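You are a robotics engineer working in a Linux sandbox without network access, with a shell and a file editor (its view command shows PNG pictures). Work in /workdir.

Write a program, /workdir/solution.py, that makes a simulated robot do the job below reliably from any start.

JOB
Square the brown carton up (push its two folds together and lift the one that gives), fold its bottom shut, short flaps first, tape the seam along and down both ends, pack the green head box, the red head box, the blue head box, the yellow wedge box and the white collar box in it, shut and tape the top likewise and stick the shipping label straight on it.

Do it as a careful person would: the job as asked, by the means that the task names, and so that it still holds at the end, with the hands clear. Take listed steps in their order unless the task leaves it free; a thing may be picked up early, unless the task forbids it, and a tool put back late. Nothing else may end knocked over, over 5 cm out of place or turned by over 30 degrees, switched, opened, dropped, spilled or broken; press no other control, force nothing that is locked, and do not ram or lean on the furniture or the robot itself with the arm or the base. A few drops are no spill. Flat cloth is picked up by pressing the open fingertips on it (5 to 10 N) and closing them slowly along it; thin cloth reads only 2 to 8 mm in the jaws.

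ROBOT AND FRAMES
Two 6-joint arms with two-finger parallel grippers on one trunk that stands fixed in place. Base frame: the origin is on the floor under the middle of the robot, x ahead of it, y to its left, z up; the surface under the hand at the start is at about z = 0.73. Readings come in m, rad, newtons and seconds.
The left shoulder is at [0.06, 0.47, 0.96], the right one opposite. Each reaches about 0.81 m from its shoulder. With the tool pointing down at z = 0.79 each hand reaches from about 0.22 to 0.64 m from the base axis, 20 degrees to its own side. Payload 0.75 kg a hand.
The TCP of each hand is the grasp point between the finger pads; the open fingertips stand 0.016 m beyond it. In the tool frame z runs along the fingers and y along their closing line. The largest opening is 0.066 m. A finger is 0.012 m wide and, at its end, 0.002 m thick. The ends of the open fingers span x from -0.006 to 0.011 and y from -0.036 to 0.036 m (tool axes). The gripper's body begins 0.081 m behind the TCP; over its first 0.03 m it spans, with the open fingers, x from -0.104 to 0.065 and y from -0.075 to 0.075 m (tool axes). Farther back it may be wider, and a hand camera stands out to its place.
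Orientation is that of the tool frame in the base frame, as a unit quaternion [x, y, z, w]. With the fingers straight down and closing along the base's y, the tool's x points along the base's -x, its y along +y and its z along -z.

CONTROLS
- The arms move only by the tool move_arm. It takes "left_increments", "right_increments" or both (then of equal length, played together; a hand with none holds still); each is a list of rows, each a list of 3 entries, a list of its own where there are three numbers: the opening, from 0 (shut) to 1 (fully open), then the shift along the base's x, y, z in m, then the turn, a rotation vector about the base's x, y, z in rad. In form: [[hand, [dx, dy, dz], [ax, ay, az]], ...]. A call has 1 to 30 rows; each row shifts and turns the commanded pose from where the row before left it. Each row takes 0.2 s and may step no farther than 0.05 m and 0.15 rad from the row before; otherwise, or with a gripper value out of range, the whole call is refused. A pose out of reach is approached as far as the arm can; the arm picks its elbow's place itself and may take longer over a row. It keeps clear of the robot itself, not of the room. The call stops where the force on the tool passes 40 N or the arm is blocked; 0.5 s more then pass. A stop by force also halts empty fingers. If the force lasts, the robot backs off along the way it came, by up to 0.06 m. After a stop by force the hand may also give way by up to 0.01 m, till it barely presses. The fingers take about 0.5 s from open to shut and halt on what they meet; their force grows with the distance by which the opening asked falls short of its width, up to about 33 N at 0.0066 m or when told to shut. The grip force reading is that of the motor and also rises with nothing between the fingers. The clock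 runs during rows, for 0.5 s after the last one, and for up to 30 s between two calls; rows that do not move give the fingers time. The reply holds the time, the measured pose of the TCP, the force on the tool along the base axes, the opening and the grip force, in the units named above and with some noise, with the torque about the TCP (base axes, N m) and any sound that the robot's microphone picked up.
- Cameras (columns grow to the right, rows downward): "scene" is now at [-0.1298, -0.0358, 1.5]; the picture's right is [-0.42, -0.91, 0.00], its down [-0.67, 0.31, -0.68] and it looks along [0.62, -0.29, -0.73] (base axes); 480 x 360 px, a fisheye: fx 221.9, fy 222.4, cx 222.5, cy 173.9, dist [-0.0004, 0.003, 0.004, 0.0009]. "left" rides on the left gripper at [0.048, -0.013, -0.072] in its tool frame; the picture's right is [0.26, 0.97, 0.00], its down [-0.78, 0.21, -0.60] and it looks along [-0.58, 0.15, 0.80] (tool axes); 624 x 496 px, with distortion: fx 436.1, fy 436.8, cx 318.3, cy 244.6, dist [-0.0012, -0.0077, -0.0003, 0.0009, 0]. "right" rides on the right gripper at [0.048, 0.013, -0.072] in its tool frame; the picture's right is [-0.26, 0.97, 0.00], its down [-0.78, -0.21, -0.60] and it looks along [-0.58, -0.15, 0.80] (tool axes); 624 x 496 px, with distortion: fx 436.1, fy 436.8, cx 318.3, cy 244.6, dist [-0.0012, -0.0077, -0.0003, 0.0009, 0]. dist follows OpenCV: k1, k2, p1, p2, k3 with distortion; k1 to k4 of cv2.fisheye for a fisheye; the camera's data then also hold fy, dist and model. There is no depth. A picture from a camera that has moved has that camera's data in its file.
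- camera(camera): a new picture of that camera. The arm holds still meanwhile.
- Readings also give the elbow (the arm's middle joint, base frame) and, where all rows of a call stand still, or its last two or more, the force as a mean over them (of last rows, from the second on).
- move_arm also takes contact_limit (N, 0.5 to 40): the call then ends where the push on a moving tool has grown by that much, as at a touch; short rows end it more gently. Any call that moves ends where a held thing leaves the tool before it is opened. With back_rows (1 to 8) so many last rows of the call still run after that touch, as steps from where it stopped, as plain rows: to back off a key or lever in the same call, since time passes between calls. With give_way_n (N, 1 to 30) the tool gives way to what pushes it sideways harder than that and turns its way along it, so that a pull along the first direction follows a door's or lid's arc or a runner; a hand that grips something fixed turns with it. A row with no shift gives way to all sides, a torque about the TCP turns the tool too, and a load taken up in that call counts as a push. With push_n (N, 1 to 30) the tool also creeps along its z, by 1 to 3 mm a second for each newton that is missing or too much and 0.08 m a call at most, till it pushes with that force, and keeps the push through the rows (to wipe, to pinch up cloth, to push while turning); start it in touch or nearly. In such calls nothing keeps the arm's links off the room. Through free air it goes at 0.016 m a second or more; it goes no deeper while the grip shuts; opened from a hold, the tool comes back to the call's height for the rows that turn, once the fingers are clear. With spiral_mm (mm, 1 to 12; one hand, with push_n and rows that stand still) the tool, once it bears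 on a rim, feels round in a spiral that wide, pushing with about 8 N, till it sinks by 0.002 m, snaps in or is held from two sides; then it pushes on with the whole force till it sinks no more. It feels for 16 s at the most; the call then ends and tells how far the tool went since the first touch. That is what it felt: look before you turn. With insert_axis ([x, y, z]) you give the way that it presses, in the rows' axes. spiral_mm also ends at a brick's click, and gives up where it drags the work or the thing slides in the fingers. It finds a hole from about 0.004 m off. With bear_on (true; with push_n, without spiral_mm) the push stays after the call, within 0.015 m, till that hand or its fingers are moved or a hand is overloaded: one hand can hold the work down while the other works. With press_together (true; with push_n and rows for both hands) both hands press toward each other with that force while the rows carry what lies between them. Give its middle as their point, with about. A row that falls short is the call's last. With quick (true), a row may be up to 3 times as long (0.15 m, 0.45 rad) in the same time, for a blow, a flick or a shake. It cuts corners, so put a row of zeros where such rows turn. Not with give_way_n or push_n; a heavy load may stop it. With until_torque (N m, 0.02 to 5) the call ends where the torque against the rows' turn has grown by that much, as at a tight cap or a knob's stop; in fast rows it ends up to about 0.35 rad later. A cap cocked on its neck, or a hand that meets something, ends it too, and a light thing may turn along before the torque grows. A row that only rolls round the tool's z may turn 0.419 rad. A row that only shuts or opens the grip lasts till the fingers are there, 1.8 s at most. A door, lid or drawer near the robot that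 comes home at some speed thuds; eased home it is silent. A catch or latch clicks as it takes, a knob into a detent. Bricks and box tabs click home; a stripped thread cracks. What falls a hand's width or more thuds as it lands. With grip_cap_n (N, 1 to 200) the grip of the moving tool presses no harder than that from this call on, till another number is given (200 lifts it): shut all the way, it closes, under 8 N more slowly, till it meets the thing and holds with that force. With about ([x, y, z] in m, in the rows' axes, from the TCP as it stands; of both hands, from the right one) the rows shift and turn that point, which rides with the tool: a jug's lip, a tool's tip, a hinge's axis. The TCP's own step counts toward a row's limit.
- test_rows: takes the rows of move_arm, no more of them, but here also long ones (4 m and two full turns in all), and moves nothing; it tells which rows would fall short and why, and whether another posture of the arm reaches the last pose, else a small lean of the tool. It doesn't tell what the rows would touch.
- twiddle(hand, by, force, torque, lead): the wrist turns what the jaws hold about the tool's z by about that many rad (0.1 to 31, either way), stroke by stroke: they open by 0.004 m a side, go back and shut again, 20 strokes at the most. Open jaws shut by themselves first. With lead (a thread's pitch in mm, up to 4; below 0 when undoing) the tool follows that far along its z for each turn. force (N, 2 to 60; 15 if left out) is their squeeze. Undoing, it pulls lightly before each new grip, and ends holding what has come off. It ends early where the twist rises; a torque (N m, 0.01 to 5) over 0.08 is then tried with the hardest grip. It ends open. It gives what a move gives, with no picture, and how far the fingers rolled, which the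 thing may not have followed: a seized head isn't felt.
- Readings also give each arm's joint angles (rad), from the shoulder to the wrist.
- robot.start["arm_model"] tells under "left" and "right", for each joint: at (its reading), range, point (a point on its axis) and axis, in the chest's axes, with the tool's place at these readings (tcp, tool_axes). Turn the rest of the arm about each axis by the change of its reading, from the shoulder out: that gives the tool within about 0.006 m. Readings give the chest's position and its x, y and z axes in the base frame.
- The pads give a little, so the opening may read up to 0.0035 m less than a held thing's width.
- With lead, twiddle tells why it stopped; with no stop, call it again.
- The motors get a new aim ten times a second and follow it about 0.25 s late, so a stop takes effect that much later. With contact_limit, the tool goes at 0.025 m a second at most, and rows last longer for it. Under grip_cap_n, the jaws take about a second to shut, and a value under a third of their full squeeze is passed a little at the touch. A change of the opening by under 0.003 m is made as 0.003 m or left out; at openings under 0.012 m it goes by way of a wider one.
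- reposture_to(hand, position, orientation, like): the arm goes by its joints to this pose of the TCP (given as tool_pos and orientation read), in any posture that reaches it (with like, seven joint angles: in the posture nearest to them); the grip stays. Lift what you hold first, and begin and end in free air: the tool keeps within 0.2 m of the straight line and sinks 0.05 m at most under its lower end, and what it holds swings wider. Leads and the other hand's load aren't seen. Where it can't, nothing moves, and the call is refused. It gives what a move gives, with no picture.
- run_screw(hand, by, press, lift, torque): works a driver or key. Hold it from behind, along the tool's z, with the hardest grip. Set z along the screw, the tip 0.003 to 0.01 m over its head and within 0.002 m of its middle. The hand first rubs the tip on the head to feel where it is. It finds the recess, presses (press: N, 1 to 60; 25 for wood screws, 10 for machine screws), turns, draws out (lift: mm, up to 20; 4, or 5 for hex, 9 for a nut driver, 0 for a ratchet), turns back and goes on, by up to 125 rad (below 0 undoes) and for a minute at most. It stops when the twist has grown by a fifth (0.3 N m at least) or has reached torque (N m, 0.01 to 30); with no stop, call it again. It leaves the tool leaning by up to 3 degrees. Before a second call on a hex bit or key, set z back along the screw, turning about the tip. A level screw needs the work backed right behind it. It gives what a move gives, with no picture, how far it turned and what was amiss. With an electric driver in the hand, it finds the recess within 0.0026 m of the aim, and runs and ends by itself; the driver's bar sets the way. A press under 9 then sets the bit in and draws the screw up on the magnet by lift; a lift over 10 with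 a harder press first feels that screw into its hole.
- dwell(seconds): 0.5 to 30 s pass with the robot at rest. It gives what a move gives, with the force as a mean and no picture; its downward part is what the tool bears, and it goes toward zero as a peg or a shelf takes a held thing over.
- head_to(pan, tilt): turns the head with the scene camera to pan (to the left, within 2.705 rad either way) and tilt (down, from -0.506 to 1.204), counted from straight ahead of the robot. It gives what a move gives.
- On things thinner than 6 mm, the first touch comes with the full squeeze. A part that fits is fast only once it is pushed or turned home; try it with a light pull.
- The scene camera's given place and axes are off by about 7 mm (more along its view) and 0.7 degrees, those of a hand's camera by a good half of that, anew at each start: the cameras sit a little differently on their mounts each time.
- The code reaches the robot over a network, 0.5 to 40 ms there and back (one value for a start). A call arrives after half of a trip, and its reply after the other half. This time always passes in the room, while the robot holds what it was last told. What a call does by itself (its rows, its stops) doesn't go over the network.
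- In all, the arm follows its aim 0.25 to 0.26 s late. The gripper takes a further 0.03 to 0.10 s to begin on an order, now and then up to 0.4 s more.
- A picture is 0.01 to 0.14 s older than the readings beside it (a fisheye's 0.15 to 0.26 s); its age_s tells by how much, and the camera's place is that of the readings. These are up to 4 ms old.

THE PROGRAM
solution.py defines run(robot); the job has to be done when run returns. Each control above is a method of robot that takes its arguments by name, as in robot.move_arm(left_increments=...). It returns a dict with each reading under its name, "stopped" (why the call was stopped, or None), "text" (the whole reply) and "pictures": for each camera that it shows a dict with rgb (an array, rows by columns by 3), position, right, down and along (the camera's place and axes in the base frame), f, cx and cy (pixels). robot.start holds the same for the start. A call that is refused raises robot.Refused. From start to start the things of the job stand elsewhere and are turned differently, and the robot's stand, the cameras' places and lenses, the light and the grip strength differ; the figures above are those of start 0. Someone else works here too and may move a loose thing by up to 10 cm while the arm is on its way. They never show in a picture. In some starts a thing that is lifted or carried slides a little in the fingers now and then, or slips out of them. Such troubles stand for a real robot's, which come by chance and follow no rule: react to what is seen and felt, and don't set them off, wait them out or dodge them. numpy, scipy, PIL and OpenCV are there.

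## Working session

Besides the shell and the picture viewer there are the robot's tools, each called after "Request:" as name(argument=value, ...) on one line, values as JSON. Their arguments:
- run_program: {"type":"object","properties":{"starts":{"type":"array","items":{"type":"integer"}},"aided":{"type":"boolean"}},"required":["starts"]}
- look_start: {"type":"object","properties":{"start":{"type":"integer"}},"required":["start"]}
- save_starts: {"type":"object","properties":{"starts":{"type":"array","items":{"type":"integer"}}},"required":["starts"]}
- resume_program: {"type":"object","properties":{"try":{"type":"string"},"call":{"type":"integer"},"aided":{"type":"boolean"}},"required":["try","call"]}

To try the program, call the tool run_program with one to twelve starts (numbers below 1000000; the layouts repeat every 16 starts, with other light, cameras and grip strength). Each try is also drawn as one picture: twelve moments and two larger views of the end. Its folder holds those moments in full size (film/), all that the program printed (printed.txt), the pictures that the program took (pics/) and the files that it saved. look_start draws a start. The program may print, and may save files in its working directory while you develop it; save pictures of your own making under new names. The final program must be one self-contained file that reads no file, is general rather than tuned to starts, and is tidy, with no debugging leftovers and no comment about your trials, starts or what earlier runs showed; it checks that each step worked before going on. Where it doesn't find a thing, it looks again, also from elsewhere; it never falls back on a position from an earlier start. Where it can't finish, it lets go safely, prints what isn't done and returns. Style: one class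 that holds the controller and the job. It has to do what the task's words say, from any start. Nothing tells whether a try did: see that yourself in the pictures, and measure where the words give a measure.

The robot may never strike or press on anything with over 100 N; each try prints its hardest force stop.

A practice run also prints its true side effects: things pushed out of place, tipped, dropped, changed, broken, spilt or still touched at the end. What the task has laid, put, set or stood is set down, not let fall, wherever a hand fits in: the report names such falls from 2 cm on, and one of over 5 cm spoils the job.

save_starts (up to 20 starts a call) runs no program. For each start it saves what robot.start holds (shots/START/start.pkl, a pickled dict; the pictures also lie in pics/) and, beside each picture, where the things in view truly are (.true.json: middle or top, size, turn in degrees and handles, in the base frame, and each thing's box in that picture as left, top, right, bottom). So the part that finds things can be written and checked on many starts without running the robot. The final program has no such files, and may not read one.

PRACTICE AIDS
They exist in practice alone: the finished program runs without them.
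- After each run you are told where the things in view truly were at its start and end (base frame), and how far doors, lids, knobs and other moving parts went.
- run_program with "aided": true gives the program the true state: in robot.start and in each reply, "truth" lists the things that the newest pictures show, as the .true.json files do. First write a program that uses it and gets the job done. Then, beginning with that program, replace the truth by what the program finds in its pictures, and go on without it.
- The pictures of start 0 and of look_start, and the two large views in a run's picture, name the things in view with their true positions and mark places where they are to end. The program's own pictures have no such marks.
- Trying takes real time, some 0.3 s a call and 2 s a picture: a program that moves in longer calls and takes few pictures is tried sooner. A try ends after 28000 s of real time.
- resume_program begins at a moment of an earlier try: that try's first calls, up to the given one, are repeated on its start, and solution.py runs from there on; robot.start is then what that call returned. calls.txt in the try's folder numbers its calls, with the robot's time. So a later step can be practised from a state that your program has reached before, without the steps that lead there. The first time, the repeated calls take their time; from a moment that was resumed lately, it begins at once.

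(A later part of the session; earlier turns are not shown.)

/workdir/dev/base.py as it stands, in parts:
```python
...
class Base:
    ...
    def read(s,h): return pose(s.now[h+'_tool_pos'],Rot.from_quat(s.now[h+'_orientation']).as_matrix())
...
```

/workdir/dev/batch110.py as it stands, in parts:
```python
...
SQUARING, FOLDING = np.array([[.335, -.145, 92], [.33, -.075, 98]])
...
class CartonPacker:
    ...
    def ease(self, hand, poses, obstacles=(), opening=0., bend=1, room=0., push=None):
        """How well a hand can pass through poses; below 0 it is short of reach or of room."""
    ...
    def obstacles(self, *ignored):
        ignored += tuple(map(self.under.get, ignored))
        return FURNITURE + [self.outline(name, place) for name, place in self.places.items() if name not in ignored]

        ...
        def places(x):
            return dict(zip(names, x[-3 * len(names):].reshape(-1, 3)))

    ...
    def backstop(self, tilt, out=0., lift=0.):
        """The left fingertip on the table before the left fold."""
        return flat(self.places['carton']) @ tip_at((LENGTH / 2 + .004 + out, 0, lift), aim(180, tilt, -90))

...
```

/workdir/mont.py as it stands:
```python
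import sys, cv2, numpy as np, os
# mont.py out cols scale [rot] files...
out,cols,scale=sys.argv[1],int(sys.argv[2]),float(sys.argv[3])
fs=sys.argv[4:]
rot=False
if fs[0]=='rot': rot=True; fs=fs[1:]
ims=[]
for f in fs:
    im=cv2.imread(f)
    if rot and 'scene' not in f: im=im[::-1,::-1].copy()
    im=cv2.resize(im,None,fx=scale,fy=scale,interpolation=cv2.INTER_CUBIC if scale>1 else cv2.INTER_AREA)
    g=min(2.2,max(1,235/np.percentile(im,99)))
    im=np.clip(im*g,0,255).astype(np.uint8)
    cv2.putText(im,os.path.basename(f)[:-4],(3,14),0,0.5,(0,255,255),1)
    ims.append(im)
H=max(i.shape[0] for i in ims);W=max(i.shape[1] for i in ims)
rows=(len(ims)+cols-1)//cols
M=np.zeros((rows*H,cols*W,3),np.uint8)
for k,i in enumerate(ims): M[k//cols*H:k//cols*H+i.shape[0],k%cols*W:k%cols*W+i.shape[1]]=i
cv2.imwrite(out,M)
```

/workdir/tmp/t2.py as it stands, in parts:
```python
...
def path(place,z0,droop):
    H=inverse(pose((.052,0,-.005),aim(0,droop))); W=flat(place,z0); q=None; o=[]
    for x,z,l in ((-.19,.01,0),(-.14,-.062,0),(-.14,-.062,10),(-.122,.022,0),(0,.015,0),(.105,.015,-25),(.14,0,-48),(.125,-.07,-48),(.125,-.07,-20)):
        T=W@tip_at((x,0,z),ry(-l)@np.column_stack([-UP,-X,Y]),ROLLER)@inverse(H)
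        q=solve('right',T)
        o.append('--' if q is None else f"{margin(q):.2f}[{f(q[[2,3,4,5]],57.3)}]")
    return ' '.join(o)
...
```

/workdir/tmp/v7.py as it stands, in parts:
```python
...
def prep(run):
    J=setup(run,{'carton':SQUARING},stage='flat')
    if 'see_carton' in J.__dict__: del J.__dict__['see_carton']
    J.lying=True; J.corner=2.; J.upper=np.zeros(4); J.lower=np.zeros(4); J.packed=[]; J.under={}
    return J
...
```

View /workdir/runs/110_start150/film.png

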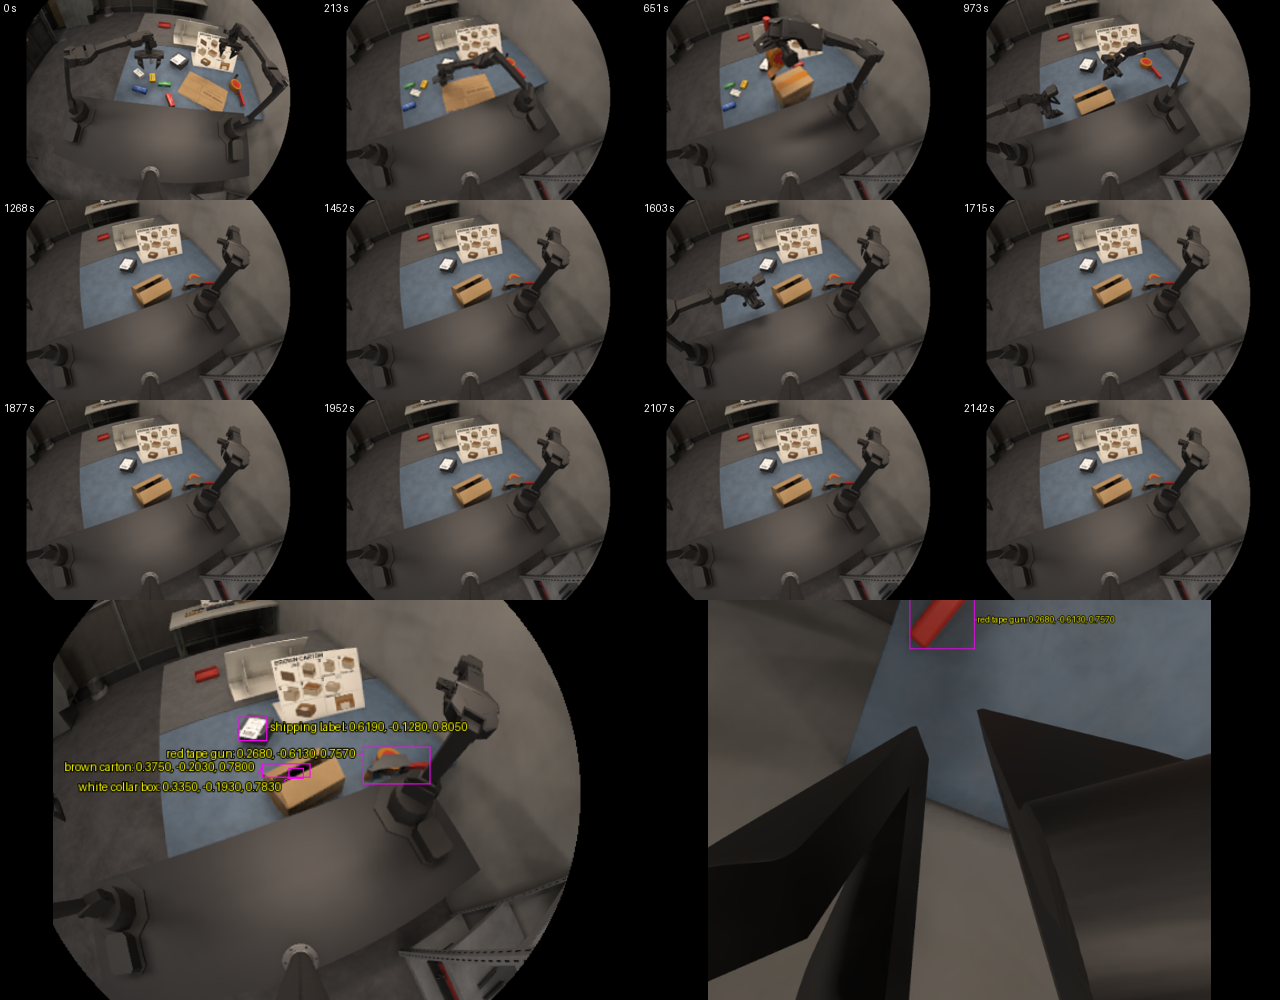

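```bash
cd /workdir; for s in 150 152; do stat -c '%y %n' runs/110_start$s/calls.txt runs/110_start$s/pics/000_scene.png; ls runs/110_start$s/pics | grep scene.png | head -26 | sed 's/_scene.png//' | tr '\n' ' '; echo; done; python3 - <<'E'
import glob,os
ps=sorted(glob.glob('runs/110_start150/pics/*_scene.png'))
sel=[p for p in ps if 135<=int(os.path.basename(p)[:3])<=260][:8]
l=sorted(glob.glob('runs/110_start152/pics/*_scene.png'))[-1]
os.system('python3 mont.py tmp/m110.png 3 1.0 '+' '.join(sel+[l]))
E
```

```text
1970-01-01 00:00:00.000000000 +0000 runs/110_start150/calls.txt
1970-01-01 00:00:00.000000000 +0000 runs/110_start150/pics/000_scene.png
000 007 038 053 069 086 104 115 116 125 134 142 151 152 183 205 209 220 232 245 260 274 291 293 305 321 
1970-01-01 00:00:00.000000000 +0000 runs/110_start152/calls.txt
1970-01-01 00:00:00.000000000 +0000 runs/110_start152/pics/000_scene.png
000 007 037 050 070 089 097 098 108 116 117 149 155 156 164 194 215 227 238 252 267 281 299 301 311 323 
```

View /workdir/tmp/m110.png

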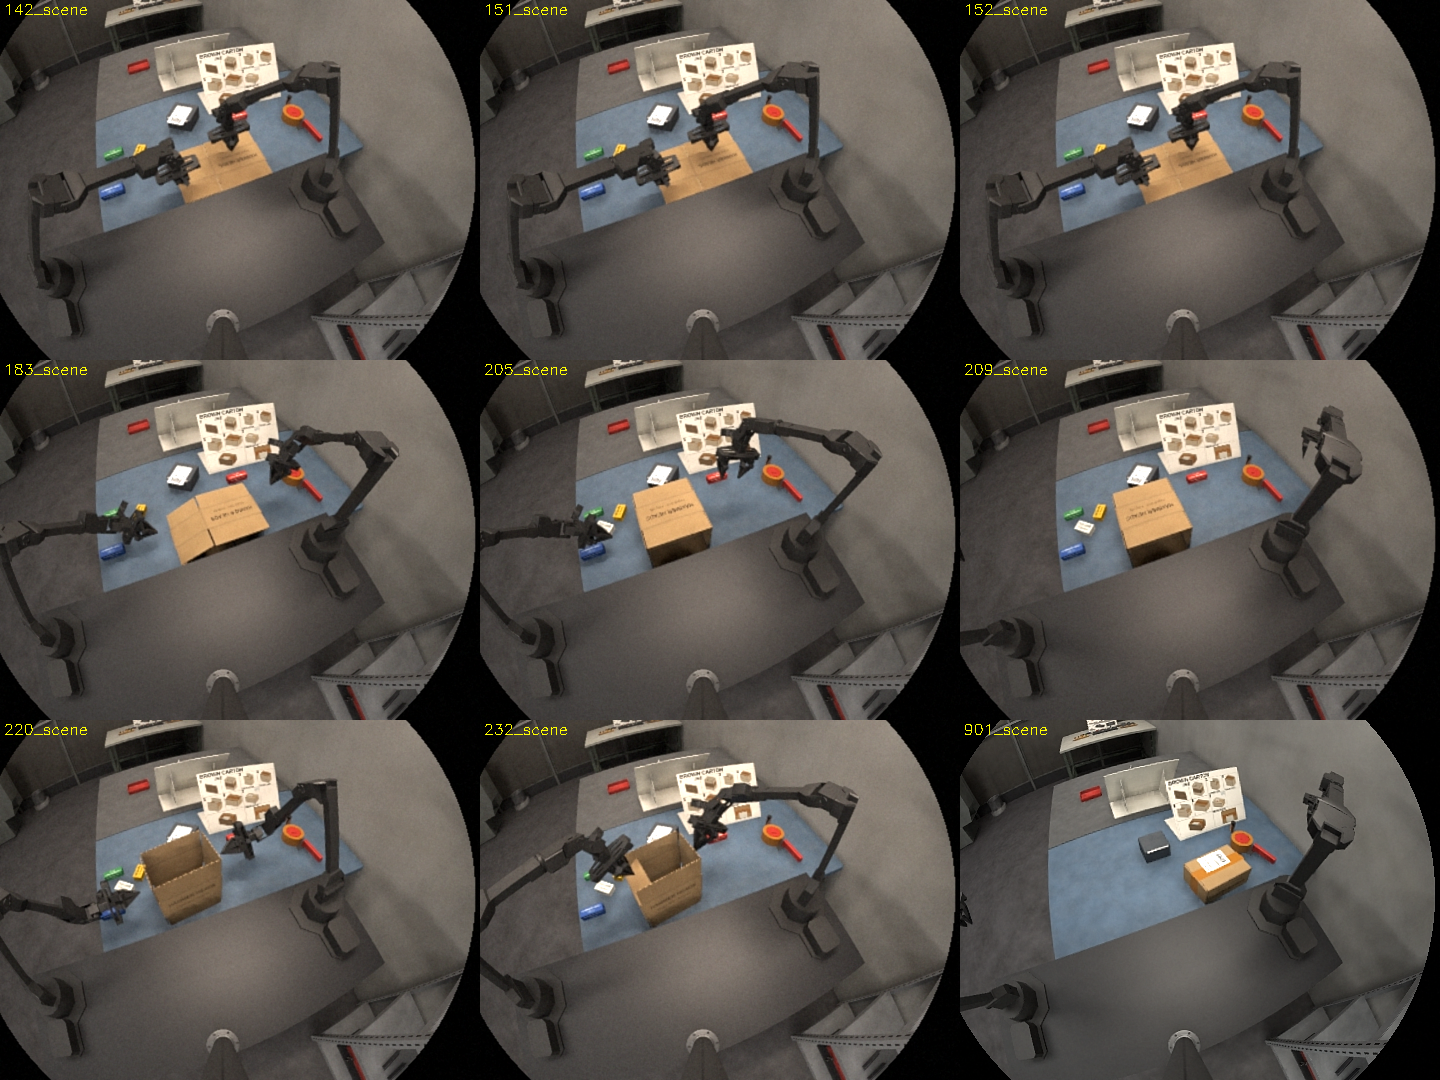

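View /workdir/runs/110_start152/film.png

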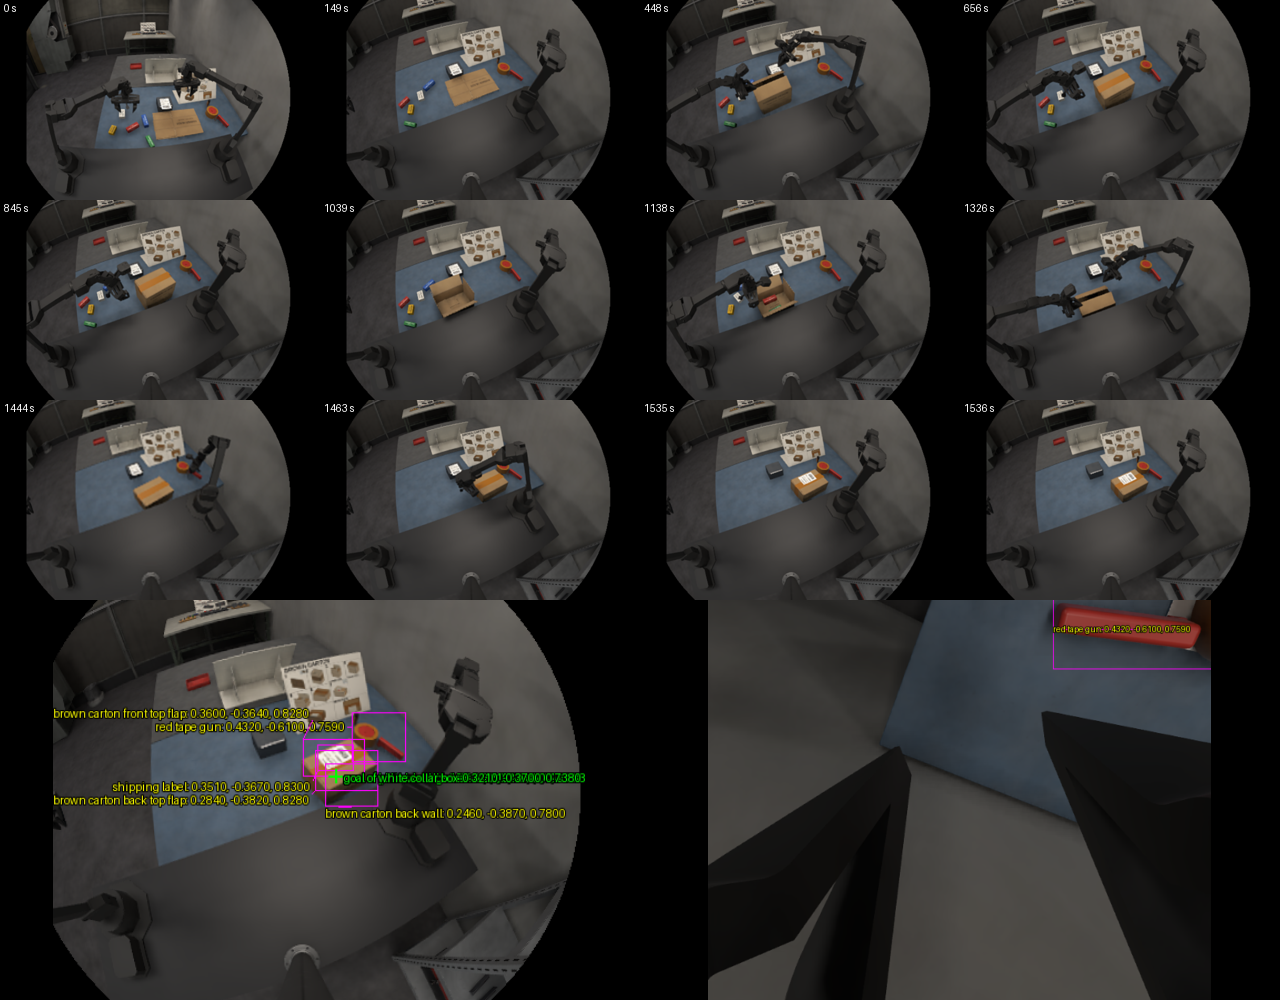

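```bash
cd /workdir && grep -n "see_carton" dev/*.py | grep -v "batch\|final\|real" | head; tail -15 dev/dr.py; cat > tmp/v9.py <<'E'
exec(open('/workdir/tmp/v7.py').read().split("run='109_start150'")[0])
J=prep('109_start150')
for white in (None,(.40,.13,20.),(.34,.12,0.)):
    J.places['carton']=np.array(SQUARING,float)
    if white: J.places['white']=np.array(white)
    ways=[[J.backstop(48,out,lift) for out in (.06,.13)] for lift in (.025,.045,.07)]
    print(white,[round(float(J.ease('left',w,J.obstacles('carton'))),3) for w in ways])
E
cd tmp && timeout 100 python3 v9.py; cd ..; cmp solution.py dev/batch110.py && python3 -c "import ast;ast.parse(open('solution.py').read());print('ok')"; grep -nE "print\(|open\(|REP|MARK|TRACE|truth" solution.py
```

```text
dev/h.py:57:    see=J.see_carton
dev/h.py:58:    def see_carton(*a,**k):
dev/h.py:60:    J.see_carton=see_carton
dev/h.py:72:        robot.bind(J); J.see_stance=J.see_gun=J.see_carton=lambda *a,**k:1.; J.look=lambda c:None; J.refind=lambda v,n,**k:True
            if k=='gun' and np.linalg.norm(p-np.r_[q[:2],.755])<.07: s.last=.022; return .022
        return 0
    def reposture_to(s,hand,position,orientation,like):
        T=pose(position,Rotation.from_quat(orientation).as_matrix()); s.put(hand,T,solve(hand,T,np.delete(like,2))); return s.state
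    def dwell(s,**kw): s.t+=kw['seconds']; return s.state
    def head_to(s,**kw): return s.state
if __name__=='__main__':
    os.makedirs('/tmp/dry',exist_ok=True); os.chdir('/tmp/dry'); h.DRY=True; import x
    D=Dry(); b=io.StringIO()
    try:
        with contextlib.redirect_stdout(b): x.run(D)
        print('dry ok',D.t)
    finally:
        print('\n'.join(l for l in b.getvalue().split('\n') if 'DRY' in l or l.startswith('#') or len(sys.argv)>1))
        for k,v in D.worst.items(): print('tight',*k,*v)
None [0.288, 0.278, 0.269]
(0.4, 0.13, 20.0) [0.288, 0.278, 0.269]
(0.34, 0.12, 0.0) [-0.194, 0.278, 0.269]
ok
2406:                print(f'Trouble with {title}: {trouble}')
2420:                print('Not done:', ', '.join(title for title, _ in steps[index:]))
2422:        print('The carton is packed, taped and labelled.')
```

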